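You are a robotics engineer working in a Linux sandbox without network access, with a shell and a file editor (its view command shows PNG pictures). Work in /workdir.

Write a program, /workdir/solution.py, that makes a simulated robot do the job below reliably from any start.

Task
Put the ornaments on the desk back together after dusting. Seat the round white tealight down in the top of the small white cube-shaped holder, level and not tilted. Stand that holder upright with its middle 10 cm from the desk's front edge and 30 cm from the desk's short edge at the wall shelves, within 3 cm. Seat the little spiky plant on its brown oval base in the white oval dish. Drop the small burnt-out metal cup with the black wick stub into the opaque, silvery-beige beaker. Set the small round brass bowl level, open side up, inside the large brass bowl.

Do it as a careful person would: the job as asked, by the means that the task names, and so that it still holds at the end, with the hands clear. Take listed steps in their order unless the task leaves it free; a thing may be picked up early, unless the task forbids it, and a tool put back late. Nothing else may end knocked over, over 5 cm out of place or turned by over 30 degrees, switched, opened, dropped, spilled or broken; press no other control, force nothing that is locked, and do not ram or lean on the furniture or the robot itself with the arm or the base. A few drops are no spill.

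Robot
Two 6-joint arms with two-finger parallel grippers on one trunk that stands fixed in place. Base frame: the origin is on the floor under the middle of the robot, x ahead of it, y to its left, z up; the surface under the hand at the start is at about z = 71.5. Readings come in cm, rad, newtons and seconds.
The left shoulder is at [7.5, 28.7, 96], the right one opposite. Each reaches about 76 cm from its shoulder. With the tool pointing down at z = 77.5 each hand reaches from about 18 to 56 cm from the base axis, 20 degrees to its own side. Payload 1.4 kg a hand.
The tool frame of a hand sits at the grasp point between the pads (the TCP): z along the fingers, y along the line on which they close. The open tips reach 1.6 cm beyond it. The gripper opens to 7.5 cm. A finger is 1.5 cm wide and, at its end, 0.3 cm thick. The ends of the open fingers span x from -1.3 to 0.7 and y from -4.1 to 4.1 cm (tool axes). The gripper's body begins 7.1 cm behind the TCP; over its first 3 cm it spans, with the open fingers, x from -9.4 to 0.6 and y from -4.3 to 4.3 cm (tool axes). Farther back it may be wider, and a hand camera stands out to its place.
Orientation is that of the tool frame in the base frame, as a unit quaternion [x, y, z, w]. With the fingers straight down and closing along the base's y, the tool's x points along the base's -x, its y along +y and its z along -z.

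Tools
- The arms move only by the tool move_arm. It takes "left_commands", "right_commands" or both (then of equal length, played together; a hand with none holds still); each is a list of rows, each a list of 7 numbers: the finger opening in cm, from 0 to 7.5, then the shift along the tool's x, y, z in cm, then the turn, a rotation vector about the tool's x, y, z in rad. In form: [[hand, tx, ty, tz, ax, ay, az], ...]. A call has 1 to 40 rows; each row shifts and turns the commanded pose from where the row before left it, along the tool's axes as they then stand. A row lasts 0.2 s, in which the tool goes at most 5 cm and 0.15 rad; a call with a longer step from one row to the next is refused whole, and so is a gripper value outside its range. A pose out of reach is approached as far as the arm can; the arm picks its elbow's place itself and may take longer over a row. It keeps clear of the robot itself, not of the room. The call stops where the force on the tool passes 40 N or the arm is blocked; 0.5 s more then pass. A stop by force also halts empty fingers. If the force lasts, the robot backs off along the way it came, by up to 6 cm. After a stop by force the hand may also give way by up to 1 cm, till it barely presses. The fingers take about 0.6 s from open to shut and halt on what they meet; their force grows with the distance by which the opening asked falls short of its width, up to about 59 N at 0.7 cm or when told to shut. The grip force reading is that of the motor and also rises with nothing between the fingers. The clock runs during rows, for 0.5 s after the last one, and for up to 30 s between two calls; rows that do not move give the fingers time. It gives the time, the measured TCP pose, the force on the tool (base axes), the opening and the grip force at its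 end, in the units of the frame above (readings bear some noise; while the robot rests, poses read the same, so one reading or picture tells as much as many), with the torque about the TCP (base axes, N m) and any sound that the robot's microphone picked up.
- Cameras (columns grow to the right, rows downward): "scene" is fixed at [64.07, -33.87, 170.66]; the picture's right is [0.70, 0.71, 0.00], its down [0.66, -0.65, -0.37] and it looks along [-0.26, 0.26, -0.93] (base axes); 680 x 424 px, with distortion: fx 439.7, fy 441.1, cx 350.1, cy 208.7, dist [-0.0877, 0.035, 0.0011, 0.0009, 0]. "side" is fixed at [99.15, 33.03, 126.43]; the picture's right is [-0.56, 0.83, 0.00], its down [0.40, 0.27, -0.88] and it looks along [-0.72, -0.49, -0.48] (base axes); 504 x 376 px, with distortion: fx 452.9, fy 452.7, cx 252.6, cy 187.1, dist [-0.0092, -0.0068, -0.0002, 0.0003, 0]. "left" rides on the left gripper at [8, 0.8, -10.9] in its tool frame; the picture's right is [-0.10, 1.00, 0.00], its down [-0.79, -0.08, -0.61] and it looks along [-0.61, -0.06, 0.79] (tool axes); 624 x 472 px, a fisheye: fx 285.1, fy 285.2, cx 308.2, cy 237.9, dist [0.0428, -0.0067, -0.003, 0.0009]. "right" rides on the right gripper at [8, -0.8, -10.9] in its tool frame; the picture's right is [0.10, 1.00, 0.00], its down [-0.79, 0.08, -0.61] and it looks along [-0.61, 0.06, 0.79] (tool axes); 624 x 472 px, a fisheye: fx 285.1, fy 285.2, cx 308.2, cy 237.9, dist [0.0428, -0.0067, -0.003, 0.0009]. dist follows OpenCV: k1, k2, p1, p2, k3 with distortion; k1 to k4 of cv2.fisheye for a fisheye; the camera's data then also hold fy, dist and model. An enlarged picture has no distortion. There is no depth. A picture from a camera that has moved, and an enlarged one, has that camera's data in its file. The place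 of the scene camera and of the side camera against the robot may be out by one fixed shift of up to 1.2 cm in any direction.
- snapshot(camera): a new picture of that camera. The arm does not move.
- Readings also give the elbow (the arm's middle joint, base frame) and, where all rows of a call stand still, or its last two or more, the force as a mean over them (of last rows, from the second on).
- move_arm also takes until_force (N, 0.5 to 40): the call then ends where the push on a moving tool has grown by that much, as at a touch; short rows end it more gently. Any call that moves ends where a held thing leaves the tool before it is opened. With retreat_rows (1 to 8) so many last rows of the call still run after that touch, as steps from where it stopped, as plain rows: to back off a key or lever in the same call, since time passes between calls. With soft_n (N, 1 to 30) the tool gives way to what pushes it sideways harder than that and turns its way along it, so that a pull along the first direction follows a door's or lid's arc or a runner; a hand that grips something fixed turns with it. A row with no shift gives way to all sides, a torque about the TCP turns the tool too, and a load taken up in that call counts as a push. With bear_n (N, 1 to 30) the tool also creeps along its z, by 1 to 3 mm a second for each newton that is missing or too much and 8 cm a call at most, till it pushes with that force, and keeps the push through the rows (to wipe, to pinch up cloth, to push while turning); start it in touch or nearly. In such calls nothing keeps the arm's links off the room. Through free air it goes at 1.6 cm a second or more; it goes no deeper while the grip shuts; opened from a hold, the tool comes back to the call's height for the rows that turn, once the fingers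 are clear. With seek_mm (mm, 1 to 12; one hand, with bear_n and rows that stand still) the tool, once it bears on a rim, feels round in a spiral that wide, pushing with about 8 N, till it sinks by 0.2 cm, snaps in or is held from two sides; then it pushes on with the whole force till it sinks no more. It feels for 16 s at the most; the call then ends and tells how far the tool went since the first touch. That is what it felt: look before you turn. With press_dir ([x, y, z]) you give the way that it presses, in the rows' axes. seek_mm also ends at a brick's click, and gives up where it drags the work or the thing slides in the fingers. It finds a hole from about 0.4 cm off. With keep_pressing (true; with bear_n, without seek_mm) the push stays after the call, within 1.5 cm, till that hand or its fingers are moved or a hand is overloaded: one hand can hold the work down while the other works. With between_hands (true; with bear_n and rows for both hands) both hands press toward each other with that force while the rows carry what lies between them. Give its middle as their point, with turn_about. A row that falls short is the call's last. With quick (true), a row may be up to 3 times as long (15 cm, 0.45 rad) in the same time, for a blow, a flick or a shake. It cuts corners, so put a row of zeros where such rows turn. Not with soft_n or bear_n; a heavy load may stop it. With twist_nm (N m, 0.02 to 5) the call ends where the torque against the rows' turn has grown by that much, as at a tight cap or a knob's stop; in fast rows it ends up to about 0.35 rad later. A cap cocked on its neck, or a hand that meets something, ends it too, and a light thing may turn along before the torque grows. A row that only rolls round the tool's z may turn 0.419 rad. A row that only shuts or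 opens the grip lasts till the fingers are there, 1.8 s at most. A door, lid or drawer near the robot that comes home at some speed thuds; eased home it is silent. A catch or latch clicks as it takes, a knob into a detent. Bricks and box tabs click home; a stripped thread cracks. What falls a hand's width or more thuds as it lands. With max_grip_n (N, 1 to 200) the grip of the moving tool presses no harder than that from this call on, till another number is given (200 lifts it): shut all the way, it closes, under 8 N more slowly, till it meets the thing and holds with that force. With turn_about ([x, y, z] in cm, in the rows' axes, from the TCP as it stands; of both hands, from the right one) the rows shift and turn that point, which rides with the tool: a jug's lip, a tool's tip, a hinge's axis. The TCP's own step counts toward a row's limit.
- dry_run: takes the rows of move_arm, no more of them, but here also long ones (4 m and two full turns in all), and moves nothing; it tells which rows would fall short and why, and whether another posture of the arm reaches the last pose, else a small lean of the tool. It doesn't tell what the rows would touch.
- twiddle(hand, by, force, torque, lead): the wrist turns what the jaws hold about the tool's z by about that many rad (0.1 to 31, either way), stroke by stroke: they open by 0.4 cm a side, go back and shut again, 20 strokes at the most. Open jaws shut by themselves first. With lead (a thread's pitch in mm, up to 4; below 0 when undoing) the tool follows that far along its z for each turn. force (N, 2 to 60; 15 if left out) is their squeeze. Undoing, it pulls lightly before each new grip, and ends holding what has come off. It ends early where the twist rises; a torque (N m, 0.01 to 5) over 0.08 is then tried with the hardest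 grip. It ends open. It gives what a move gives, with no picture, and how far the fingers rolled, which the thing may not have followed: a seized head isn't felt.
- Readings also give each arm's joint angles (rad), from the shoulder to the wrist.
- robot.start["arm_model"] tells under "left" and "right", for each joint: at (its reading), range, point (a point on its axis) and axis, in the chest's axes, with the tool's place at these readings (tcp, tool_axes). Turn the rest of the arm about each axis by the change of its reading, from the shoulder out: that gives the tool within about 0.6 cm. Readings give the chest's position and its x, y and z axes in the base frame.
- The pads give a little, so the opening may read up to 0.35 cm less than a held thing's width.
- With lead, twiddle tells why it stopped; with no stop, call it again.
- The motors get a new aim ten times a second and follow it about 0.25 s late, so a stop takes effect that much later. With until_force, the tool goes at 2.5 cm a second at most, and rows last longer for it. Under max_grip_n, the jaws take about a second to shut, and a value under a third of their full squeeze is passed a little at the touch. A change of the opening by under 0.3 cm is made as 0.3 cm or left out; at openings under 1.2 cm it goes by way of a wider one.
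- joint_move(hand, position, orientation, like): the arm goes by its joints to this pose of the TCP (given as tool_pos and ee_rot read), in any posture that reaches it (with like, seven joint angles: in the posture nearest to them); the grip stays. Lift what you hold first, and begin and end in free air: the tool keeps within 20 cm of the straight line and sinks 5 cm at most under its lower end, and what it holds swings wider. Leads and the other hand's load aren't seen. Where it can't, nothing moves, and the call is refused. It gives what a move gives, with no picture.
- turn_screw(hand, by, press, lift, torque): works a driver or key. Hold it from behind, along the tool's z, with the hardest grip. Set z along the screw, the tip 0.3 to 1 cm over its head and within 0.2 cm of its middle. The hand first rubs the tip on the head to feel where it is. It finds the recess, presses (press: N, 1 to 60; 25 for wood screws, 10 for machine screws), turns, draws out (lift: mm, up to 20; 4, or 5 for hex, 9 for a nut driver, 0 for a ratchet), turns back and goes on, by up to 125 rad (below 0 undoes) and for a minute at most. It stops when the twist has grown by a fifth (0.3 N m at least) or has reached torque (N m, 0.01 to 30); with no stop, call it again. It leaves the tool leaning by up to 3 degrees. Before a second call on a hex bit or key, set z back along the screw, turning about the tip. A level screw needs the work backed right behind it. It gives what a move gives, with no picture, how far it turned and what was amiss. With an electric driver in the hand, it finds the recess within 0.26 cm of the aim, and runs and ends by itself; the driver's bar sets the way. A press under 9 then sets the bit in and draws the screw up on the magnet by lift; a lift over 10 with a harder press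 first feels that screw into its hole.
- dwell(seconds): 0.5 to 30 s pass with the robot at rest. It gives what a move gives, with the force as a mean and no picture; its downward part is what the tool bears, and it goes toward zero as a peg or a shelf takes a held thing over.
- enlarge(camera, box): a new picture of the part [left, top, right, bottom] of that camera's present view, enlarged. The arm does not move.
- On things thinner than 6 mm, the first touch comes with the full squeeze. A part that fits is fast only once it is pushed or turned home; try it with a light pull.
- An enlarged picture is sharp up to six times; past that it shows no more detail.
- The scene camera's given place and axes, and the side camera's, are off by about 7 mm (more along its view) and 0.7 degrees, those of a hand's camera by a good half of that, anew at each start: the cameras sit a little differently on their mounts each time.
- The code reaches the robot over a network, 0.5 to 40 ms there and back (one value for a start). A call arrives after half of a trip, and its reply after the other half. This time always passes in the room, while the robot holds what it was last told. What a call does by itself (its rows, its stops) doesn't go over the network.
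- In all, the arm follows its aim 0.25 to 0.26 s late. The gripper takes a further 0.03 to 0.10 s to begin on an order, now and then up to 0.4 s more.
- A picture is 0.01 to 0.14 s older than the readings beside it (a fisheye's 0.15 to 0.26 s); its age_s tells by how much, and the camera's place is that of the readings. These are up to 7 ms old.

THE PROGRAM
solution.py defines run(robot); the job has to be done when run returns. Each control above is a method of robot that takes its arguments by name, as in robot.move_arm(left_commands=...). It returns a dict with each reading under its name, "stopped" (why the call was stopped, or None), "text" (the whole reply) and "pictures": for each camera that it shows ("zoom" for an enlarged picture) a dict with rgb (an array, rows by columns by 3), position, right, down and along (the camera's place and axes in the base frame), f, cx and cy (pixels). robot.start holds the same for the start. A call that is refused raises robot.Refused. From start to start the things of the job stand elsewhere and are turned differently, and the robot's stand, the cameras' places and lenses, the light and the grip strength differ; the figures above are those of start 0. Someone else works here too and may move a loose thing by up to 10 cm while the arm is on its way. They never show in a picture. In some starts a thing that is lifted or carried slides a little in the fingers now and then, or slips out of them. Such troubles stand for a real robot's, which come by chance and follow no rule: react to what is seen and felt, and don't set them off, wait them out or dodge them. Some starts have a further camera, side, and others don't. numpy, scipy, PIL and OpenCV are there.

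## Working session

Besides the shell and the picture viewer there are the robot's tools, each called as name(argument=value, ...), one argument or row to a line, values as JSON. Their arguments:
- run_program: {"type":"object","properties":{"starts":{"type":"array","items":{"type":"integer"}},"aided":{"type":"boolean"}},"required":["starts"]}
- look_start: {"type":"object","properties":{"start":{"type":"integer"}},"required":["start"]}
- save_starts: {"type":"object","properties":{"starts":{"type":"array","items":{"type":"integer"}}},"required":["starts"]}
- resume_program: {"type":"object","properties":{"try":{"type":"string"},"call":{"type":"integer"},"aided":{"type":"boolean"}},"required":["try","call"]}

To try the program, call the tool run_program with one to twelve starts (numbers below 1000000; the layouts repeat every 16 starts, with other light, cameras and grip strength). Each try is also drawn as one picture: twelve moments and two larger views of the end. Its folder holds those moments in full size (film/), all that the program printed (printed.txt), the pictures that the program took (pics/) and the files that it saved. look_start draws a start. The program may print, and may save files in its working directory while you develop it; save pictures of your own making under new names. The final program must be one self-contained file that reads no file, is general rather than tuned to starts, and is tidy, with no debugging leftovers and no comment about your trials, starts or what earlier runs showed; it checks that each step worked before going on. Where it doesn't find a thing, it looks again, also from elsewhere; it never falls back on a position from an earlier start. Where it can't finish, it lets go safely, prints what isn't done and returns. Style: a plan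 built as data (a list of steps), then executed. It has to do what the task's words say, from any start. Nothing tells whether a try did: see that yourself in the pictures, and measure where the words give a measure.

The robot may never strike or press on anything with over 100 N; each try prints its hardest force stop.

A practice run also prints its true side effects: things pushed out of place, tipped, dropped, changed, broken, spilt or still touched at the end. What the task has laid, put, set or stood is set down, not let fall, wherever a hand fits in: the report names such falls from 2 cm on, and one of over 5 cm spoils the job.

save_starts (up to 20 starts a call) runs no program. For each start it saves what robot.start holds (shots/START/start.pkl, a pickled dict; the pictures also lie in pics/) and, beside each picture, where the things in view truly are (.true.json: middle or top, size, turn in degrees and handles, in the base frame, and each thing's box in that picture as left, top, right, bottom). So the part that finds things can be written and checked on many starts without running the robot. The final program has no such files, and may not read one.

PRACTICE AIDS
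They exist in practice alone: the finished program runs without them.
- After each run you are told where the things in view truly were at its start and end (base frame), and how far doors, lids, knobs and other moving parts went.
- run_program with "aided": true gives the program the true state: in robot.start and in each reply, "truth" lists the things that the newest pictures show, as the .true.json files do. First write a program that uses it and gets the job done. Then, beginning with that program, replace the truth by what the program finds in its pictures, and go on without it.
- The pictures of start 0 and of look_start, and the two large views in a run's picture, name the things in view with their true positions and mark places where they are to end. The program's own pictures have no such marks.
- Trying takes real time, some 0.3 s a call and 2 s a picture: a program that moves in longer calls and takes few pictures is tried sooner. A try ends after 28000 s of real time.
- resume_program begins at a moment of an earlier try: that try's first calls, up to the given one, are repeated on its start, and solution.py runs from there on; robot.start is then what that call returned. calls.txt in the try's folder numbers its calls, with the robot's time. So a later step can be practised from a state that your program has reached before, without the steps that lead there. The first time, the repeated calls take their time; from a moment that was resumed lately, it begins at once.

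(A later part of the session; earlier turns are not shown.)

```bash
cd /workdir && cat dev/p2_vision.py dev/p3_survey.py
```

```text
# ---------------------------------------------------------------- pictures

def look_up(image, pixels):
    """Interpolated values of an image at any array of pixel places; zero outside."""
    flat = np.asarray(pixels, np.float32).reshape(-1, 2)
    padded = np.vstack([flat, np.zeros((1024 - len(flat) % 1024, 2), np.float32)]).reshape(-1, 1024, 2)
    values = cv2.remap(image, padded, None, cv2.INTER_LINEAR)
    return values.reshape((-1,) + image.shape[2:])[:len(flat)].reshape(pixels.shape[:-1] + image.shape[2:])


def blur(image, sigma):
    return cv2.GaussianBlur(image, (0, 0), sigma)


class Edges:
    """The gradients of an image, and how strong one must be to stand out of the grain."""

    def __init__(self, rgb, least_grain=1.0):
        smooth = blur(rgb.astype(np.float32), 0.9)
        self.dx, self.dy = cv2.Sobel(smooth, -1, 1, 0) / 8, cv2.Sobel(smooth, -1, 0, 1) / 8
        self.power = (self.dx ** 2 + self.dy ** 2).mean(-1)
        lit = (smooth.max(-1) < 245) & (smooth.min(-1) > 60)
        self.grain = np.clip(2.5 * np.sqrt(np.percentile(self.power[lit], 30)), least_grain, 3.0) if lit.any() else 3.0
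        self.blurred = {}

    @cached_property
    def directions(self):
        """Edge directions as doubled angles, nearly of length one whatever the contrast."""
        doubled = np.dstack([(self.dx ** 2 - self.dy ** 2).mean(-1), 2 * (self.dx * self.dy).mean(-1)])
        return doubled / (cv2.dilate(self.power, np.ones((3, 3))) + self.grain ** 2)[..., None]

    def widened(self, sigma):
        if sigma not in self.blurred:
            self.blurred[sigma] = blur(self.directions, sigma) * sigma
        return self.blurred[sigma]

    def across(self, pixels, normals, reach):
        """Offsets along the normals at which edges run the right way, and their weights."""
        steps = np.arange(-reach - 1, reach + 1.5)
        places = pixels[:, None] + steps[:, None] * normals[:, None]
        dx, dy = look_up(self.dx, places), look_up(self.dy, places)
        nx, ny = normals[:, 0, None, None], normals[:, 1, None, None]
        right = np.sqrt(((dx * nx + dy * ny) ** 2).mean(-1))
        wrong = np.sqrt(((dy * nx - dx * ny) ** 2).mean(-1))[:, 1:-1]
        before, here, after = right[:, :-2], right[:, 1:-1], right[:, 2:]
        peak = (here > before) & (here >= after)
        offsets = steps[1:-1] + peak * 0.5 * (before - after) / np.minimum(before - 2 * here + after, -1e-6)
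        strength = np.maximum(here - 1.5 * wrong, 0) ** 2
        return offsets, peak * strength / (strength + self.grain ** 2)


def doubled_angle(normals):
    return np.c_[normals[:, 0] ** 2 - normals[:, 1] ** 2, 2 * normals[:, 0] * normals[:, 1]]


class Picture:
    """One picture with its lens. Points are given in the camera's own frame."""

    def __init__(self, data):
        self.rgb = data["rgb"]
        axes = np.array([data["right"], data["down"], data["along"]], float).T
        self.stated_pose = pose(data["position"], Rotation.from_matrix(axes).as_matrix())
        self.focal = np.array([data["f"], data.get("fy", data["f"])])
        self.middle = np.array([data["cx"], data["cy"]])
        self.distortion = data.get("dist")
        self.fisheye = data.get("model") == "fisheye"
        self.gain = np.ones(3, np.float32)
        self.free = np.zeros(self.rgb.shape[:2], np.uint8)
        self.free[3:-3, 3:-3] = 1
        if self.fisheye:
            dark = cv2.morphologyEx((self.rgb.max(-1) < 12).astype(np.uint8), cv2.MORPH_OPEN, np.ones((7, 7)))
            self.free[cv2.dilate(dark, np.ones((11, 11))) > 0] = 0

    @cached_property
    def edges(self):
        return Edges(self.rgb)

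    @cached_property
    def hue_edges(self):
        light = np.log(blur(self.rgb.astype(np.float32), 0.6) + 15)
        return Edges(128 + 130 * (light[..., :2] - light[..., 2:]), least_grain=2.5)

    def project(self, points):
        if self.fisheye:
            off = length(points[..., :2]) + 1e-9
            angle = np.minimum(np.arctan2(off, points[..., 2]), 1.6)
            flat = points[..., :2] * (angle * np.polyval([*self.distortion[::-1], 1], angle ** 2) / off)[..., None]
        else:
            flat = np.clip(points[..., :2] / np.maximum(points[..., 2:], 1e-3), -4, 4)
            if self.distortion is not None:
                k1, k2, p1, p2, k3 = self.distortion
                x, y = flat[..., 0], flat[..., 1]
                r = x * x + y * y
                flat = np.stack([x * k + 2 * p1 * x * y + p2 * (r + 2 * x * x),
                                 y * k + 2 * p2 * x * y + p1 * (r + 2 * y * y)], -1)
        return flat * self.focal + self.middle

    def shows(self, pixels):
        return look_up(self.free, pixels) > 0

    def match_exposure(self, whole):
        """Give an enlarged picture the brightness of the whole picture that it is a part of."""
        rows, columns = np.mgrid[4:self.rgb.shape[0] - 4:6, 4:self.rgb.shape[1] - 4:6]
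        pixels = np.c_[columns.ravel(), rows.ravel()]
        there = whole.project(np.c_[(pixels - self.middle) / self.focal, np.ones(len(pixels))])
        own, other = look_up(self.rgb, pixels) + 1.0, look_up(whole.rgb, there) + 1.0
        fair = whole.shows(there) & (np.maximum(own, other).max(1) < 250) & (other.min(1) > 40)
        if fair.sum() > 50:
            self.gain = np.median(other[fair] / own[fair], 0).astype(np.float32)

    def cover(self, points):
        """Leave out the part of the picture that a body with these points takes up."""
        pixels = self.project(points[points[:, 2] > 0.5])
        hull = cv2.convexHull(pixels.round().astype(np.int32))
        cv2.fillConvexPoly(self.free, hull, 0)
        cv2.polylines(self.free, [hull], True, 0, max(2, int(0.03 * self.focal[0])))


@dataclass
class Line:
    """The visible outline of one thing in one picture, in the thing's frame."""
    name: str
    picture: Picture
    points: np.ndarray
    tangents: np.ndarray
    weights: np.ndarray

    @property
    def edges(self):
        return self.picture.hue_edges if SHAPES[self.name].brown else self.picture.edges


class View:
    """Pictures from one camera pose, and the matching of outlines against them."""

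    def __init__(self, pictures, camera):
        self.pictures, self.camera = pictures, camera

    def add(self, enlarged):
        enlarged.match_exposure(self.pictures[0])
        self.pictures.append(enlarged)

    def pixels(self, picture, points):
        return picture.project(carry(inverse(self.camera), points))

    def slant(self, point):
        """How far from straight above a point is seen."""
        return np.arccos(unit(self.camera[:3, 3] - point) @ UP)

    def colours(self, points):
        """Colours at points of the room, from the last picture that shows each; NaN if none."""
        out = np.full(points.shape, np.nan, np.float32)
        for picture in self.pictures:
            pixels = self.pixels(picture, points)
            shown = picture.shows(pixels)
            out[shown] = look_up(picture.rgb, pixels[shown]) * picture.gain
        return out

    def unhidden(self, points, places, own=None):
        free = np.ones(len(points), bool)
        for name, placed in places.items():
            if name not in (own, "desk"):
                back = inverse(placed)
                free &= ~SHAPES[name].hides(carry(back, points), carry(back, self.camera[:3, 3]))
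        return free

    def lines(self, name, places):
        """A thing's outline, each part in the last picture that shows it."""
        placed = places[name]
        points, tangents = SHAPES[name].outline(carry(inverse(placed), self.camera[:3, 3]))
        left = self.unhidden(carry(placed, points), places, name)
        found = []
        for picture in reversed(self.pictures):
            pixels = self.pixels(picture, carry(placed, points))
            take = left & picture.shows(pixels)
            if take.any():
                crowd = (length(pixels[take, None] - pixels[take]) < 2.5).sum(1)
                found.append(Line(name, picture, points[take], tangents[take], 1 / crowd))
            left &= ~take
        return found

    def trace(self, line, placed):
        """A line's points in the room, their pixels and normals, and pixels per cm of shift."""
        points = carry(placed, line.points)
        pixels = self.pixels(line.picture, points)
        slope = np.stack([(self.pixels(line.picture, points + step) - pixels) / 0.01
                          for step in 0.01 * np.eye(3)], -1)
        along = unit((slope @ (line.tangents @ placed[:3, :3].T)[..., None])[..., 0])
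        return points, pixels, np.c_[-along[:, 1], along[:, 0]], slope

    def support(self, name, places):
        """The share of a thing's visible outline that has edges under it, and the visible share."""
        total = backed = shown = 0.0
        for line in self.lines(name, places):
            _, pixels, normals, slope = self.trace(line, places[name])
            allowed = max(2.2, SHAPES[name].rough * np.median(length(normals[:, None] @ slope)))
            offsets, weights = line.edges.across(pixels, normals, round(allowed))
            backed += line.weights @ (weights * np.exp(-(offsets / allowed) ** 4)).max(1)
            total += line.weights.sum()
            shown += len(line.points)
        whole = len(SHAPES[name].outline(carry(inverse(places[name]), self.camera[:3, 3]))[0])
        return backed / max(total, 1e-9), shown / whole

    def search(self, lines, places, spread, pivot, effort=1.0):
        """The joint shift and turn of these lines that best brings them onto edges."""
        random = np.random.default_rng(0)
        traced = [(line, *self.trace(line, places[line.name])) for line in lines]
        best = np.zeros((1, 6))
        for count, scale, sigma, keep in ((3000, 1.0, 4.0, 30), (1500, 0.35, 2.8, 12), (600, 0.12, 1.6, 1)):
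            count = int(count * effort)
            tries = best[random.integers(len(best), size=count)] + scale * random.normal(size=(count, 6))
            tries[:len(best)] = best
            changes, score = tries * spread, np.zeros(count)
            for line, points, pixels, normals, slope in traced:
                motion = np.concatenate([slope, np.cross((points - pivot)[:, None], slope)], -1)
                moved = pixels + (changes @ motion.reshape(-1, 6).T).reshape(count, -1, 2)
                wanted = doubled_angle(normals) * line.weights[:, None]
                score += look_up(line.edges.widened(sigma), moved).reshape(count, -1) @ wanted.ravel()
            best = tries[np.argsort(0.1 * (tries ** 2).sum(1) - score)[:keep]]
        return best[0] * spread

    def fit(self, places, spreads, camera_spread=None, pivot=None, expected=None, hinge=None,
            reaches=(7, 5, 4, 3, 3, 2)):
        """Adjust the things named in spreads (about hinge or their feet) and the camera (about pivot) to the edges.

        A spread holds the expected error of three shifts and three turns; 0 keeps one fixed. The camera's
        counts from its expected pose.
        """
        lines = [line for name in spreads for line in self.lines(name, places)]
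        slots = {name: slice(6 * i + 6, 6 * i + 12) for i, name in enumerate(spreads)}
        pivot = self.camera[:3, 3].copy() if pivot is None else pivot
        prior = np.concatenate([np.zeros(6) if camera_spread is None else camera_spread, *spreads.values()])
        stiffness, total = 1 / np.maximum(prior, 1e-6) ** 2, np.zeros(len(prior))
        if expected is not None:
            total[:6] = nudge_between(expected, self.camera, pivot)
        for reach in reaches if lines else ():
            rows, found = [], []
            hinges = {name: places[name][:3, 3] if hinge is None else hinge for name in spreads}
            for line in lines:
                points, pixels, normals, slope = self.trace(line, places[line.name])
                push = (normals[:, None] @ slope)[:, 0]
                row = np.zeros((len(points), len(prior)))
                row[:, :6] = -np.c_[push, np.cross(points - pivot, push)]
                row[:, slots[line.name]] = np.c_[push, np.cross(points - hinges[line.name], push)]
                rows.append(row)
                found.append((*line.edges.across(pixels, normals, reach), line.weights))
            rows, change = np.vstack(rows), np.zeros(len(prior))
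            offsets, strengths, weights = map(np.concatenate, zip(*found))
            for _ in range(5):
                pull = strengths * np.exp(-0.5 * ((offsets - (rows @ change)[:, None]) / (0.45 * reach)) ** 2)
                mass = pull.sum(1) + 1e-9
                weighted = rows.T * (0.3 * weights * mass / (mass + 0.2))
                change = np.linalg.solve(weighted @ rows + np.diag(stiffness),
                                         weighted @ ((pull * offsets).sum(1) / mass) - stiffness * total)
            total += change
            self.camera = nudged(self.camera, change[:6], pivot)
            for name, slot in slots.items():
                places[name] = nudged(places[name], change[slot], hinges[name])

    def refined(self, name, places, freedom, effort=0.2, hinge=None):
        """A thing's pose fitted from where it is or from a search around there; also its support."""
        pivot, results = places[name][:3, 3] if hinge is None else hinge, []
        change = self.search(self.lines(name, places), places, freedom, pivot, effort)
        for start, handicap in ((places[name], 0.0), (nudged(places[name], change, pivot), 0.04)):
            trial = {**places, name: start}
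            self.fit(trial, {name: freedom}, hinge=hinge, reaches=(5, 4, 3, 2))
            backed, shown = self.support(name, trial)
            results.append((backed - handicap, (trial[name], backed, shown)))
        return max(results, key=lambda result: result[0])[1]


def spread_of(level=0.0, height=0.0, tilt=0.0, yaw=0.0):
    return np.array([level, level, height, tilt, tilt, yaw])


# ---------------------------------------------------------------- finding things

CONTAINERS = {"tealight": "holder", "plant": "dish", "burnt-out cup": "beaker", "small bowl": "large bowl"}
SEARCH_ORDER = ["large bowl", "small bowl", "dish", "beaker", "holder", "plant", "burnt-out cup", "tealight"]
WORK_AREA = (15.0, 75.0, -65.0, 60.0)             # least and greatest x and y within the arms' reach

# Brightness and warmth (1 - blue / red) of a thing's top, relative to the desk's colour.
LOOKS = {"tealight": ((0.5, 1.4), (-0.2, 0.12)), "burnt-out cup": ((0.35, 1.5), (-0.25, 0.12)),
         "holder": ((0.4, 1.3), (-0.25, 0.12)), "dish": ((0.4, 1.4), (-0.25, 0.4)),
         "beaker": ((0.1, 0.9), (0.06, 0.5)), "plant": ((0.1, 0.7), (0.17, 0.8)),
         "small bowl": ((0.25, 1.1), (0.12, 0.55)), "large bowl": ((0.25, 1.1), (0.12, 0.55))}


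def tints(colours):
    return colours.mean(-1), 1 - (colours[..., 2] + 0.01) / (colours[..., 0] + 0.01)


class Overhead:
    """A view redrawn as seen from straight above, where level rims keep their shape."""

    def __init__(self, view, per_cm, area=WORK_AREA):
        self.eye, self.per_cm, self.origin = view.camera[:3, 3], per_cm, np.array(area[::2])
        x, y = np.meshgrid(np.arange(*area[:2], 1 / per_cm), np.arange(*area[2:], 1 / per_cm))
        rgb = view.colours(np.dstack([x, y, np.full(x.shape, DESK_Z)]))
        shown = cv2.erode(np.isfinite(rgb[..., 0]).astype(np.uint8), np.ones((9, 9)))
        self.rgb = np.nan_to_num(rgb)
        self.directions = blur(Edges(self.rgb).directions * shown[..., None], 1.2)

    def matches(self, image, points, wanted, height, yaws, count, apart):
        """The best places (x, y, yaw) for level points at which the image should be wanted(spin)."""
        scale = (self.eye[2] - DESK_Z) / (self.eye[2] - DESK_Z - height)
        half = int(length(points[:, :2]).max() * scale * self.per_cm) + 2
        scores = []
        for yaw in yaws:
            spin = turn(yaw * UP)[:2, :2]
            column, row = (half + points[:, :2] @ spin.T * scale * self.per_cm).round().astype(int).T
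            stencil = np.zeros((2 * half + 1, 2 * half + 1, image.shape[2]), np.float32)
            np.add.at(stencil, (row, column), wanted(spin))
            scores.append(sum(cv2.filter2D(image[..., i], -1, stencil[..., i], borderType=cv2.BORDER_CONSTANT)
                              for i in range(image.shape[2])))
        best, which = np.max(scores, 0), np.argmax(scores, 0)
        found = []
        for _ in range(count):
            row, column = np.unravel_index(best.argmax(), best.shape)
            seen_at = self.origin + np.array([column, row]) / self.per_cm
            found.append((*(self.eye[:2] + (seen_at - self.eye[:2]) / scale), yaws[which[row, column]]))
            cv2.circle(best, (int(column), int(row)), int(apart * self.per_cm), -1e9, -1)
        return found

    def drawings(self, points, tangents, weights, *search):
        """The best places for a line drawing."""
        return self.matches(self.directions, points,
                            lambda spin: -doubled_angle(tangents[:, :2] @ spin.T) * weights[:, None], *search)

    def patches(self, image, shape, ring, margin, *search):
        """The best places for a patch of high values with low ones around it."""
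        a, b, z = ring
        inside = np.vstack([shape.ring(a * share, b * share, z) for share in (0.3, 0.6, 0.85)])
        around = np.vstack([shape.ring(a + margin * share, b + margin * share, z) for share in (0.5, 0.75, 1.0)])
        weights = np.repeat([1.0, -0.8], len(inside))[:, None]
        return self.matches(image.astype(np.float32)[..., None], np.r_[inside, around], lambda spin: weights, z, *search)

    def guesses(self, name, desk):
        """Poses on the desk at which a thing may stand."""
        shape = SHAPES[name]
        brightness, warmth = tints(blur(self.rgb, 1) / desk)
        yaws = np.arange(0, shape.symmetry + 1e-6, 0.4 / shape.wall[-1][0] if shape.rims else 10 * DEG)
        if shape.brown:
            brown = blur(np.clip(warmth, 0, 0.35) * (brightness < 0.7), 2)
            found = self.patches(brown, shape, max(shape.wall), 2.2, yaws, 12, 3)
        else:
            rims = np.vstack([shape.ring(*ring, 96) for ring in shape.rims])
            found = self.drawings(rims, unit(np.roll(rims, -1, 0) - np.roll(rims, 1, 0)), np.ones(len(rims)),
                                  shape.rims[0][2], yaws, 20 if shape.radius < 6 else 6, 1.5)
        if name == "burnt-out cup":
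            spots = cv2.morphologyEx(brightness, cv2.MORPH_BLACKHAT, np.ones((2 * self.per_cm - 1,) * 2))
            found += self.patches(spots, shape, shape.marks[0], 0.6, yaws, 8, 1.5)
        return [standing(x, y, DESK_Z, yaw) for x, y, yaw in found]


def median_colour(view, points):
    colours = view.colours(points)
    colours = colours[np.isfinite(colours[:, 0])]
    return np.median(colours, 0) + 1 if len(colours) else np.full(3, np.nan)


def find_desk(view):
    """The pose of the corner where the front edge meets the short edge at the shelves."""
    front, side = np.arange(-60, 15, 0.5), np.arange(-12, 35, 0.5)
    points = np.r_[np.outer(front, [0, 1]), np.outer(side, [1, 0])]
    tangents = np.r_[np.tile([0, 1], (len(front), 1)), np.tile([1, 0], (len(side), 1))]
    weights = np.r_[np.where(front < 0, 1.0, -2.0), np.where(side > 0, 2.0, -1.0)]
    overhead = Overhead(view, 3, (0.0, 90.0, -70.0, 80.0))
    strip = np.outer(np.arange(-50.0, -1), [0, 1, 0])
    best, found = 0.45, None
    for x, y, yaw in overhead.drawings(points, tangents, weights, 0, np.arange(-12, 12.1, 1) * DEG, 12, 2.5):
        trial = {"desk": standing(x, y, DESK_Z, yaw)}
        view.fit(trial, {"desk": spread_of(1, yaw=2 * DEG)}, reaches=(4, 3, 2))
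        top, floor = (view.colours(carry(trial["desk"], strip + [off, 0, 0])).mean(1) for off in (1.2, -1.2))
        backed, shown = view.support("desk", trial)
        corner_shown = np.isfinite(view.colours(carry(trial["desk"], [[12, 0, 0], [0, -8, 0]]))).all()
        score = backed * min(1, 1.3 * np.sum(top > 1.15 * floor) / max(np.isfinite(top).sum(), 20))
        if corner_shown and shown > 0.3 and score > best:
            best, found = score, trial["desk"]
    return found


def desk_colour(view, places):
    grid = carry(places["desk"], list(product(np.arange(2.0, 30, 1.5), np.arange(-90.0, -2, 1.5), [0])))
    return median_colour(view, grid[view.unhidden(grid, places)])


def has_dark_middle(view, placed):
    """Whether a dark spot lies in or near the middle of a tealight's tin."""
    middles = np.array([(x, y, 0.2) for x, y in product(np.arange(-0.8, 0.9, 0.2), repeat=2) if np.hypot(x, y) < 0.9])
    ring = SHAPES["burnt-out cup"].ring(1, 1, 0, 16)
    inner, outer = (view.colours(carry(placed, middles[:, None] + radius * ring)).mean(-1) for radius in (0.25, 0.9))
    return (inner.max(1) < 0.8 * np.median(outer, 1)).any()


def resemblance(view, name, places, desk):
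    """How well the colours at a thing's place suit it, from 0 to 1."""
    shape, placed = SHAPES[name], places[name]
    a, b, z = shape.rims[-1] if shape.rims else max(shape.wall)
    top = np.vstack([shape.ring(a * share, b * share, z) for share in (0.5, 0.7, 0.85)])
    seen = tints(median_colour(view, carry(placed, top)) / desk)
    if not all(low <= value <= high for value, (low, high) in zip(seen, LOOKS[name])):
        return 0.0
    if name not in ("tealight", "burnt-out cup") or has_dark_middle(view, placed) == (name == "burnt-out cup"):
        return 1.0
    return 0.68 if name == "burnt-out cup" and is_home("tealight", places) else 0.0      # it may lie bottom up


def with_tuft_turned_right(view, placed, desk):
    """The plant's pose with +x at the end that has the olive spikes."""
    tuft = SHAPES["plant"].tuft
    points = np.vstack([tuft.ring(r, r, z, 12) for z in np.arange(7, 10.6, 0.5) for r in (0.3, 0.15 * z - 0.6)])

    def olive(trial):
        r, g, b = (np.nan_to_num(view.colours(carry(trial, points)), nan=0) / desk + 0.01).T
        return np.mean(np.clip((g - b - 1.6 * (r - g)) / (r + g + b), 0, 0.1))

    return max((placed, placed @ standing(0, 0, 0, np.pi)), key=olive)


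def without(places, names):
    return {name: placed for name, placed in places.items() if name not in names}


def seated_in(name, placed):
    """The pose of something in the middle of a container's floor."""
    return placed @ pose(UP * SHAPES[name].floor)


def fits_in(name, other):
    hollow = other != "desk" and SHAPES[other].hollow
    return bool(hollow) and (np.max(SHAPES[name].wall, 0)[:2] < hollow[-1][:2]).all()


def stands_in(name, other, places):
    """Whether a thing fits into another one's hollow and has its foot over it."""
    if not fits_in(name, other):
        return False
    shape, foot = SHAPES[other], carry(inverse(places[other]), places[name][:3, 3])
    return shape.beyond(shape.hollow, np.r_[foot[:2], shape.height]) < -0.5


def container_of(name, places):
    around = [other for other in places if stands_in(name, other, places)]
    return min(around, key=lambda other: SHAPES[other].radius, default=None)


def is_home(name, places):
    return name in CONTAINERS and name in places and container_of(name, places) == CONTAINERS[name]


def collides(name, places):
    """Whether a thing would stand in the wall of another one."""
    skin = carry(places[name], np.r_[SHAPES[name].points, [UP * SHAPES[name].height / 2]])
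    return any(SHAPES[other].beyond(SHAPES[other].wall, carry(inverse(placed), skin)).min() < -1
               for other, placed in places.items()
               if other not in (name, "desk") and not stands_in(name, other, places)
               and not stands_in(other, name, places))


def likenesses(name):
    """Turns that leave a thing as it is."""
    shape = SHAPES[name]
    return turns([0.0] if shape.tuft else np.arange(0, 2 * np.pi - 0.01, shape.symmetry or 7.5 * DEG))


def freedom_of(name, level, height=0.0, tilt=0.0):
    turn_per_cm = 1.2 * DEG if name == "desk" else 11 * DEG * bool(SHAPES[name].symmetry)
    return spread_of(level, height, tilt, level * turn_per_cm)


def find_thing(view, name, places, guesses):
    """The best of these guesses for a thing on the desk or in a container, and its support."""
    desk = desk_colour(view, places)
    best, found = 0.0, None
    for guess in guesses:
        trial = {**places, name: guess.copy()}
        x, y, _ = carry(inverse(places["desk"]), guess[:3, 3])
        if x < -1 or y > 1 or collides(name, trial):
            continue
        container, freedom = container_of(name, trial), freedom_of(name, 0.7)
        if container:
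            trial[name][2, 3] = seated_in(container, places[container])[2, 3]
            freedom = freedom_of(name, 0.7, 0.15, 2.5 * DEG)
        trial[name], backed, shown = view.refined(name, trial, freedom)
        score = backed * min(1, shown + (min(0.6, 3 * shown) if container else 0.3))
        if not is_home(name, trial):
            score *= resemblance(view, name, trial, desk)
        if score > best and not collides(name, trial):
            best, found = score, trial[name]
    if found is not None and SHAPES[name].tuft:
        found = with_tuft_turned_right(view, found, desk)
    return found, best
```

```bash
cd /workdir && cat dev/p4_arm.py dev/p5_map.py
```

```text
# ---------------------------------------------------------------- reach and room

SIDES = {"left": 1, "right": -1}
SHOULDER = np.array([6.0, 30.0, 96.0])            # of the left arm, on its first axis
WRIST = np.array([-4.3, 0.0, -16.7])              # where the last two axes cross, in the tool frame
UPPER_ARM, FOREARM, WRIST_LINK = 26.4, 25.2, 7.38
CLUTTER = ((30.5, 7.5), (40.0, 13.0), (50.0, 25.0))   # behind this depth, other things stand this high
PRESSING = 8.0                                    # in N; less may be the friction of the joints
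ABOVE_ALL = DESK_Z + 15                           # a hand at this height clears the things wherever they stand
OUT_OF_REACH = "out of reach"


def leaning(tilt=0.0, lean=0.0):
    """Fingers down, tilted ahead within the plane of the pads and leant to the left."""
    return turn([lean, 0, 0]) @ turn([0, -tilt, 0]) @ np.diag([-1.0, 1.0, -1.0])


def from_shoulder(side, tools):
    return tools[..., :3, 3] + tools[..., :3, :3] @ WRIST - SHOULDER * [1, SIDES[side], 1]


def reach_margin(side, tools):
    """How far the joints stay from their limits at these tool poses; negative out of reach."""
    wrist, along = from_shoulder(side, tools), tools[..., :3, 2]
    out = unit(wrist * [1, 1, 0])
    pitch = np.arctan2((along * out).sum(-1), -along[..., 2])
    ahead = length(wrist[..., :2]) - 2.0 - WRIST_LINK * np.sin(pitch)
    height = wrist[..., 2] + WRIST_LINK * np.cos(pitch)
    span = np.hypot(ahead, height)
    bend = np.arccos(np.clip((span ** 2 - UPPER_ARM ** 2 - FOREARM ** 2) / (2 * UPPER_ARM * FOREARM), -1, 1))
    shoulder = np.arctan2(ahead, height) - np.arctan2(FOREARM * np.sin(bend), UPPER_ARM + FOREARM * np.cos(bend))
    wrist_pitch = np.pi - pitch - shoulder - bend - 0.24
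    lean_axis = out * np.cos(pitch)[..., None] + UP * np.sin(pitch)[..., None]
    roll = np.arccos(np.clip(-(tools[..., :3, 0] * lean_axis).sum(-1), -1, 1))
    return np.min([(UPPER_ARM + FOREARM - 1 - span) / 15, 2.7 - bend, 1.536 - abs(wrist_pitch), 2.06 - roll], 0)


def heading(side, tool):
    """The tool's yaw, counted from the arm's plane so that it turns the way the wrist can."""
    x, y, _ = from_shoulder(side, tool)
    plane = np.arctan2(y, x)
    return plane + wrap(np.arctan2(-tool[0, 1], tool[1, 1]) - plane)


def difference(a, b):
    return length(b[:3, 3] - a[:3, 3]), length(turn_vector(a[:3, :3].T @ b[:3, :3]))


def between(side, start, goal, step):
    """Tool poses along a straight line, at most step cm apart."""
    first, last = heading(side, start), heading(side, goal)
    bare = turn(-first * UP) @ start[:3, :3]
    rest = turn_vector(turn(-last * UP) @ goal[:3, :3] @ bare.T)
    count = int(max(difference(start, goal)[0] / step, (abs(last - first) + length(rest)) / min(0.12, 0.06 * step))) + 1
    share = np.arange(1, count + 1)[:, None] / count
    return pose(start[:3, 3] + share * (goal[:3, 3] - start[:3, 3]),
                turn((first + share * (last - first)) * UP) @ turn(share * rest) @ bare)


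def way_out(tools):
    """The upward direction within the plane of the pads."""
    closing = tools[..., :3, 1]
    return unit(UP - closing * closing[..., 2:])


def pinch(tool):
    """The frame between the pads, with y along the closing line and z along the way out."""
    closing, up = tool[:3, 1], way_out(tool)
    return pose(carry(tool, UP), np.c_[np.cross(closing, up), closing, up])


def clearance(points, places, factors=None):
    """The least distance of each set of points from the desk, what is on it, and the trunk.

    The distance from a thing named in factors counts that many times; only their hollows are open.
    """
    factors = factors or {}
    gaps = np.minimum(np.maximum(points[..., 0] - 13, abs(points[..., 1]) - 36),
                      (points[..., 2] - DESK_Z) * factors.get("desk", 1))
    depth = carry(inverse(places["desk"]), points)[..., 0] if "desk" in places else np.zeros(gaps.shape)
    for name, placed in places.items():
        if name != "desk":
            shape, own = SHAPES[name], carry(inverse(placed), points)
            near = length(own[..., :2]) < shape.radius + 8
            gaps[near] = np.minimum(gaps[near], shape.distance(own[near], name not in factors) * factors.get(name, 1))
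            depth[length(own[..., :2]) < shape.radius] = 0
    for begins, height in CLUTTER:
        gaps = np.minimum(gaps, np.maximum(begins - depth, points[..., 2] - DESK_Z - height) + 0.5)
    return gaps.min(-1)


# ---------------------------------------------------------------- an arm

class Arm:
    """One arm with its hand and camera. Its readings are corrected by what the camera sees."""

    def __init__(self, robot, side):
        self.robot, self.side = robot, side
        self.read(robot.start)
        self.opening = WIDE_OPEN
        self.offset, self.twist = np.zeros(3), np.eye(3)      # from the readings to the map
        self.checked_at = None                                # the reading at the last correction
        self.mount = inverse(self.reading) @ Picture(robot.start["pictures"][side]).stated_pose
        self.stated_mount, self.seen_mounts = self.mount, []
        self.load = {}                                        # what it carries, in the tool frame

    def read(self, reply):
        rotation = Rotation.from_quat(reply[self.side + "_ee_rot"]).as_matrix()
        self.reading = pose(reply[self.side + "_tool_pos"], rotation)
        self.gap = reply[self.side + "_finger_gap"]
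        self.presses = reply[self.side + "_force"][2] > PRESSING

    @property
    def tool(self):
        return pose(self.reading[:3, 3] + self.offset, self.twist @ self.reading[:3, :3])

    @property
    def park_pose(self):
        sign = SIDES[self.side]
        return standing(18, 52 * sign, 99, 60 * DEG * sign) @ pose(rotation=leaning())

    @property
    def parked(self):
        return difference(self.reading, self.park_pose)[0] < 6

    def correct(self, tool):
        self.offset = tool[:3, 3] - self.reading[:3, 3]
        self.twist = tool[:3, :3] @ self.reading[:3, :3].T
        self.checked_at = self.reading

    def doubt(self):
        """How far the hand may be from where it is believed to be."""
        if self.checked_at is None:
            shift, angle = 1.5, 3 * DEG
        else:
            distance, turned = difference(self.checked_at, self.reading)
            way = min(1.0, distance / 30 + turned)
            shift, angle = 0.2 + 0.6 * way, (0.6 + 2.4 * way) * DEG
        return spread_of(shift, min(shift, 1.0), angle, angle)

    def margin(self, tools):
        """The reach margin at tool poses of the map."""
        return reach_margin(self.side, pose(tools[..., :3, 3] - self.offset, self.twist.T @ tools[..., :3, :3]))

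    def points(self):
        """Points of the hand and its load, in the tool frame."""
        loads = [carry(placed, SHAPES[name].points) for name, placed in self.load.items()]
        return np.vstack([hand_points(self.gap)] + loads)

    def send(self, rows, **options):
        """Play rows of six numbers; tells why the arm stopped early, if it did."""
        for first in range(0, len(rows), 40):
            commands = [[float(self.opening), *map(float, row)] for row in rows[first:first + 40]]
            reply = self.robot.move_arm(**{self.side + "_commands": commands}, **options)
            self.read(reply)
            if reply["stopped"]:
                return reply["stopped"]
            if OUT_OF_REACH in reply["text"]:
                self.read(self.robot.dwell(seconds=0.6))
                return OUT_OF_REACH
        return None

    def grip(self, opening, **options):
        self.opening = opening
        self.send(np.zeros((1, 6)), **options)

    def follow(self, corners, step, **options):
        """Go through tool poses on straight lines, pausing at each, and let the arm settle."""
        rows, here = [], self.tool
        for corner in corners:
            for there in between(self.side, here, corner, step):
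                change = inverse(here) @ there
                rows.append(np.r_[change[:3, 3], turn_vector(change[:3, :3])])
                here = there
            rows.append(np.zeros(6))
        return self.send(rows + [np.zeros(6)] * 2, **options)

    def error(self, goal):
        """The shift that the load's foot, or else the TCP, lacks to a tool pose, and the angle."""
        point = next(iter(self.load.values()), np.eye(4))[:3, 3]
        return carry(goal, point) - carry(self.tool, point), difference(self.tool, goal)[1]

    def is_at(self, goal, level, height, angle=3.5 * DEG):
        shift, off = self.error(goal)
        return length(shift[:2]) < level and abs(shift[2]) < height and off < angle

    def move(self, goal, level, height, stride, most_force):
        """Go to a pose nearby, adding to the command until the soft joints have followed.

        The hand goes down by at most stride at a time, so that it is set right on the way.
        """
        for _ in range(6 + int(length(self.error(goal)[0]) / stride)):
            if self.presses or self.is_at(goal, level, height, 2.5 * DEG):
                break
            shift, angle = self.error(goal)
            left = shift * max(0, 1 - stride / max(-shift[2], 1e-6))
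            aim = shifted(goal, -left) if angle > 2 * DEG else shifted(self.tool, shift - left)
            guard = {"until_force": most_force} if shift[2] < -0.3 else {}
            stopped = self.follow([aim], 1.0, **guard)
            if stopped:
                return stopped
        return None

    def ease(self):
        """Draw the command up until the hand presses no longer; tells whether it did press."""
        pressed = self.presses
        for _ in range(6):
            if self.presses:
                self.follow([shifted(self.tool, 0.8 * UP)], 1.0)
        return pressed

    def route(self, goal, places, reserve):
        """The corners of a way to a pose that keeps clear of everything and in reach; a load is carried low."""
        start, points, others = self.tool, self.points(), without(places, self.load)
        lowest = min(start[2, 3], goal[2, 3]) if self.load else ABOVE_ALL
        best, found = -np.inf, None
        for inward, lift in product((0, 5, 10), np.arange(0, 20, 1.5)):
            detour = 0.1 * (inward + lift)
            if best > -detour:
                continue
            up, over = (shifted(end, UP * max(0, lowest + lift - end[2, 3])) for end in (start, goal))
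            way = between(self.side, up, over, 2.0)
            middle = way[len(way) // 2]
            corners = [up, over, goal]
            if inward:
                corners.insert(1, shifted(middle, -inward * unit(from_shoulder(self.side, middle) * [1, 1, 0])))
            legs = [between(self.side, a, b, 2.0) for a, b in zip([start] + corners, corners)]
            room = clearance(carry(np.vstack(legs[1:-1]), points), others).min() - (2.3 if self.load else 4.0)
            lack = np.minimum(self.margin(np.vstack(legs)) - reserve, 0)
            score = min(room, 0) + 20 * (lack.min() + lack.mean()) - detour
            if score > best:
                best, found = score, corners
        return found

    def travel(self, goal, places):
        for reserve in (0.03, 0.1, 0.2):
            corners = self.route(goal, places, reserve)
            stopped = self.follow(corners[:1], 1.8) if corners[0][2, 3] > self.tool[2, 3] + 2 else None
            stopped = stopped or self.follow(corners, 1.8 if self.load else 3.5)
            if not stopped or (stopped == OUT_OF_REACH and self.is_at(goal, 2.5, 2.5, 8 * DEG)):
                return
            if stopped != OUT_OF_REACH:
                break
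        raise Trouble(f"the {self.side} arm stopped on its way ({stopped})")

    def park(self, places):
        if not self.parked:
            self.twist = np.eye(3)
            self.travel(shifted(self.park_pose, self.offset), places)

    def vantage(self, point, places):
        """The cost of the best tool pose from which the camera looks down on a point, and that pose."""
        *shift, yaw, tilt = np.random.default_rng(0).uniform([-24, -22, 16, -110, -15], [14, 22, 30, 110, 25], (6000, 5)).T
        tools = pose(np.transpose(shift) + [*point[:2], DESK_Z],
                     turn(np.outer(yaw * DEG, UP)) @ turn(np.outer(tilt * DEG, [0, -1, 0])) @ leaning())
        cameras = tools @ self.mount
        seen = carry(inverse(cameras), [point])[:, 0]
        across, down = seen[:, :2].T / np.maximum(seen[:, 2], 1e-6)
        slant = np.arccos(unit(cameras[:, :3, 3] - point) @ UP)
        costs = (np.maximum(slant / DEG - 12, 0) / 5 + length(seen) / 12 + abs(across) + abs(down + 0.45)
                 + length(tools[:, :3, 3] - self.tool[:3, 3]) / 40 + length(tools[:, :3, 1] - self.tool[:3, 1]) / 2)
        able = (self.margin(tools) > 0.12) & (abs(across) < 0.7) & (abs(down + 0.5) < 0.3)
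        for index in np.flatnonzero(able)[np.argsort(costs[able])][:60]:
            if clearance(carry(tools[index], hand_points(WIDE_OPEN)), places) > 4:
                return costs[index], tools[index]
        return np.inf, None

    def photograph(self, box=None):
        if box is None:
            return Picture(self.robot.snapshot(camera=self.side)["pictures"][self.side])
        return Picture(self.robot.enlarge(camera=self.side, box=box)["pictures"]["zoom"])

    def without_hand(self, picture):
        body = np.r_[BODY_POINTS * [1, 1.3, 1], [[0, -3, -16], [0, 3, -16]]]
        for points in (finger_points(self.gap, -1), finger_points(self.gap, 1), body):
            picture.cover(carry(inverse(self.mount), points))
        return picture

    def measure_mount(self, picture):
        """Find from the open fingers where the camera really sits on the hand."""
        freedom = spread_of(0.4, 0.5, 0.4 * DEG, 0.4 * DEG)
        fingers, backed, _ = View([picture], self.stated_mount).refined("fingers", {"fingers": np.eye(4)}, freedom, 1)
        self.seen_mounts.append((backed, inverse(fingers) @ self.stated_mount))
        backed, mount = max(self.seen_mounts, key=lambda seen: seen[0])
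        if backed > 0.6:
            self.mount = mount

    def view(self):
        picture = self.photograph()
        if self.gap > WIDE_OPEN - 0.1:
            self.measure_mount(picture)
        return View([self.without_hand(picture)], self.tool @ self.mount)

    def enlarge(self, view, point, half=105):
        whole = view.pictures[0]
        height, width = whole.free.shape
        column, row = np.clip(view.pixels(whole, point), half, [width - half, height - half]).astype(int).tolist()
        view.add(self.without_hand(self.photograph([column - half, row - half, column + half, row + half])))
# ---------------------------------------------------------------- the map

FOUND = 0.5                                       # support that a thing needs to count as found
CONFIRMED = 0.4                                   # support that it needs where it has just been put
DOUBTFUL = 0.3                                    # support under which it is looked for nearby
GONE = 0.18                                       # support under which it is surely not there
PLAY_IN_GRIP = np.array([0.0, 0.04, 0.25, 2 * DEG, 4 * DEG, 1.5 * DEG])

# Searches for a hand's pose: how much higher each begins and how wide its rounds are, in units of the doubt.
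SEARCHES = ((0, ()), (0, (1, 0.3)), (-1.2, (1, 0.3)), (1.2, (1, 0.3)), (0, (2, 0.6, 0.2)), (0, (3, 1, 0.3)))


class Map:
    """Where the desk and the things are, kept up to date from the cameras."""

    def __init__(self, robot):
        self.robot = robot
        self.cameras = [camera for camera in ("scene", "side") if camera in robot.start["pictures"]]
        self.fixed_pose = None                    # of the fixed camera, once it is fitted to the things
        self.places = {}
        self.contents = {}                        # things seen from close by in their containers, in those frames
        self.last_seen = {}
        self.missed = Counter()                   # how often a hand's camera did not see a thing at its place
        self.rough = set()                        # things that only a hand's camera has seen at their places

    def riders(self, name):
        return [content for content in self.contents if CONTAINERS[content] == name]

    def with_riders(self, name):
        return [name, *self.riders(name)]

    def put(self, name, placed):
        """Note a thing's place, turned as little as its looks allow; what it holds goes with it."""
        options = placed @ likenesses(name)
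        placed = options[(options[:, :3, 0] @ self.last_seen.get(name, placed)[:3, 0]).argmax()]
        self.places[name] = self.last_seen[name] = placed
        for rider in self.riders(name):
            self.places[rider] = self.last_seen[rider] = placed @ self.contents[rider]

    def remembered(self, name):
        return [upright(self.last_seen[name])] if name in self.last_seen else []

    def fixed_view(self):
        """The whole picture of the first fixed camera that shows the desk, and enlargements of the work area."""
        for camera in self.cameras:
            whole = Picture(self.robot.snapshot(camera=camera)["pictures"][camera])
            view = View([whole], whole.stated_pose if self.fixed_pose is None else self.fixed_pose)
            desk = self.places["desk"] if "desk" in self.places else find_desk(view)
            if desk is not None:
                break
        else:
            raise Trouble("the desk's corner is not seen")
        self.places["desk"], self.cameras = desk, [camera]
        area = view.pixels(whole, carry(desk, list(product(np.arange(-3, 42, 3), np.arange(-92, 4, 3), [0, 8]))))
        area, size = area[whole.shows(area)], np.array(whole.free.shape[::-1])
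        low, span, tile = area.min(0), np.ptp(area, axis=0), size * 0.35
        counts = np.ceil(span / (tile - 12)).astype(int)
        for index in product(*map(range, counts)):
            corner = np.clip(low + (np.array(index) + 0.5) * span / counts - tile / 2, 0, size - tile)
            if ((area > corner + 8) & (area < corner + tile - 8)).all(1).sum() > 5:
                box = np.r_[corner, corner + tile].astype(int).tolist()
                view.add(Picture(self.robot.enlarge(camera=camera, box=box)["pictures"]["zoom"]))
        return view

    def survey(self):
        """Find every thing anew with the fixed camera. Small things in containers do not show to it."""
        view = self.fixed_view()
        self.find_all(view)
        if self.fixed_pose is None:
            self.fit_camera(view)
            self.find_all(view)
        keep("survey", view, self.places)  # DEV

    def fit_camera(self, view):
        """Take the fixed camera's height and tilt from the known sizes of the things."""
        spreads = {name: freedom_of(name, 1.5) for name in self.places}
        middle = carry(self.places["desk"], [15, -40, 0])
        view.fit(self.places, spreads, spread_of(0, 1.5, 0.7 * DEG), middle, reaches=(7, 5, 5, 4, 3, 3))
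        self.fixed_pose, self.last_seen = view.camera, dict(self.places)

    def find_all(self, view):
        overhead, desk = Overhead(view, 8), desk_colour(view, self.places)
        self.places, self.rough = {"desk": self.places["desk"]}, set()
        for name in SEARCH_ORDER:
            others = without(self.places, [name])
            allowed = [None, CONTAINERS.get(name)] if SHAPES[name].radius > 3 and name not in self.places else [None]
            guesses = [guess for guess in overhead.guesses(name, desk) + self.remembered(name)
                       if container_of(name, {**others, name: guess}) in allowed]
            placed, score = find_thing(view, name, others, guesses)
            note("survey", name, score, placed)  # DEV
            if score > (FOUND + 0.2 if name in self.places else FOUND):
                self.contents.pop(name, None)
                self.put(name, placed)

    def find_near(self, view, name, middle, reach=13, least=FOUND):
        """Look for a thing around a point in a hand's view."""
        if view.camera[2, 3] < DESK_Z + SHAPES[name].height + 4:
            return False
        x, y = middle[:2]
        reach += SHAPES[name].radius
        others = without(self.places, self.with_riders(name))
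        overhead = Overhead(view, 8, (x - 2 * reach, x + 2 * reach, y - 2 * reach, y + 2 * reach))
        guesses = overhead.guesses(name, desk_colour(view, others)) + self.remembered(name)
        guesses += [placed for other, placed in others.items() if fits_in(name, other)]
        guesses = [guess for guess in guesses if length(guess[:2, 3] - middle[:2]) < reach
                   and (view.slant(guess[:3, 3]) < 38 * DEG or not container_of(name, {**others, name: guess}))]
        placed, score = find_thing(view, name, others, guesses)
        note("find_near", name, score, placed)  # DEV
        if score > least:
            self.put(name, placed)
            self.rough.add(name)
            self.contents.pop(name, None)
            if is_home(name, self.places):
                self.contents[name] = inverse(self.places[CONTAINERS[name]]) @ self.places[name]
        return score > least

    def carry_along(self, arm, view):
        for name, held in arm.load.items():
            self.places[name] = self.last_seen[name] = view.camera @ inverse(arm.mount) @ held

    def watch_load(self, arm, view):
        """Measure how far the carried thing has slid down or swung between the pads."""
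        self.carry_along(arm, view)
        name, *riders = arm.load
        into = inverse(pinch(view.camera @ inverse(arm.mount)))
        places = {other: into @ placed for other, placed in self.places.items()}
        whole, hinge, results = View(view.pictures[:1], into @ view.camera), np.zeros(3), []
        for slide in np.arange(0, max(places[name][2, 3] + SHAPES[name].height, 0) + 0.8, 0.5):
            start = {other: shifted(placed, -slide * UP * (other in arm.load)) for other, placed in places.items()}
            placed, backed, shown = whole.refined(name, start, PLAY_IN_GRIP, 0.4, hinge)
            results.append((backed * (shown > 0.1) - 0.04 * (slide > 0) - 0.015 * slide, placed))
        backed, places[name] = max(results, key=lambda result: result[0])
        if backed > DOUBTFUL:
            if len(view.pictures) > 1:
                View(view.pictures, whole.camera).fit(places, {name: PLAY_IN_GRIP / 2}, hinge=hinge)
            arm.load[name] = arm.mount @ inverse(whole.camera) @ places[name]
            arm.load.update({rider: arm.load[name] @ self.contents[rider] for rider in riders})
            self.carry_along(arm, view)
        note("load", name, [result[0] for result in results], arm.load[name])  # DEV

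    def slack(self, names):
        return {name: freedom_of(name, 0.8 if name in self.rough else 0.15) for name in names}

    def supports(self, view, names, places):
        """The support of each thing that is well in view, and the mean over all."""
        seen = {name: view.support(name, places) for name in names}
        weights = [shown for _, shown in seen.values()]
        mean = np.dot([backed for backed, _ in seen.values()], weights) / max(sum(weights), 0.5)
        return {name: backed for name, (backed, shown) in seen.items() if shown > 0.3}, mean

    def locate_hand(self, arm, view):
        """Find the camera's pose from the things in view; tells the support of each."""
        names = list(without(self.places, [*arm.load, *self.contents]))
        pivot, doubt, results = arm.tool[:3, 3], arm.doubt(), []
        for rise, widths in SEARCHES:
            trial = View(view.pictures[:1], shifted(view.camera, rise * doubt[2] * UP))
            for width in widths:
                self.carry_along(arm, trial)
                lines = [line for name in names for line in trial.lines(name, self.places)]
                spread = doubt * width * [1, 1, 0.3 if rise else 1, 1, 1, 1]
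                change = trial.search(lines, self.places, spread, pivot, max(width, 0.3))
                trial.camera = nudged(trial.camera, -change, pivot)
            self.carry_along(arm, trial)
            places = dict(self.places)
            trial.fit(places, self.slack(names), doubt, pivot, view.camera)
            supports, mean = self.supports(trial, names, places)
            surprise = length(nudge_between(view.camera, trial.camera, pivot) / doubt)
            results.append((mean - 0.012 * surprise, trial.camera, supports))
            if len(results) >= 4 and max(result[0] for result in results) > 0.55:
                break
        mean, view.camera, supports = max(results, key=lambda result: result[0])
        note("locate", [round(result[0], 2) for result in results], {name[:5]: round(value, 2) for name, value in supports.items()})  # DEV
        if mean < 0.35:
            raise Trouble(f"the {arm.side} hand's view does not match the map")
        self.carry_along(arm, view)
        return supports

    def check(self, view, name, backed, needed):
        """Look for a thing nearby if it does not show at its place; tells whether it was moved."""
        was = self.places[name]
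        if backed > DOUBTFUL or name == "desk" or (view.slant(was[:3, 3]) > 65 * DEG and not needed):
            return False
        if self.find_near(view, name, was[:3, 3]):
            return difference(was, self.places[name])[0] > 1.5
        if backed < GONE and (needed or self.missed[name] < 2):
            self.missed[name] += 1
            raise Trouble(f"the {name} is not where it was")
        return False

    def look(self, arm, focus=None, enlarged=False):
        """Correct the hand's pose, its load's and that of the thing in focus. Gives the view and what was moved."""
        view = arm.view()
        supports = self.locate_hand(arm, view)
        arm.correct(view.camera @ inverse(arm.mount))
        if focus in supports.keys() - {"desk"}:
            placed, supports[focus], _ = view.refined(focus, self.places, freedom_of(focus, 0.4))
            if supports[focus] > DOUBTFUL:
                self.put(focus, placed)
        moved = [name for name, backed in supports.items() if self.check(view, name, backed, name == focus)]
        if enlarged:
            arm.enlarge(view, carry(self.places[focus], UP * SHAPES[focus].height))
            places = dict(self.places)
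            view.fit(places, self.slack([*supports, focus]), spread_of(0.2, 0.2, 0.5 * DEG, 0.5 * DEG), arm.tool[:3, 3])
            self.put(focus, places[focus])
            arm.correct(view.camera @ inverse(arm.mount))
        if arm.load:
            self.watch_load(arm, view)
        keep("look", view, self.places, arm)  # DEV
        return view, moved
```

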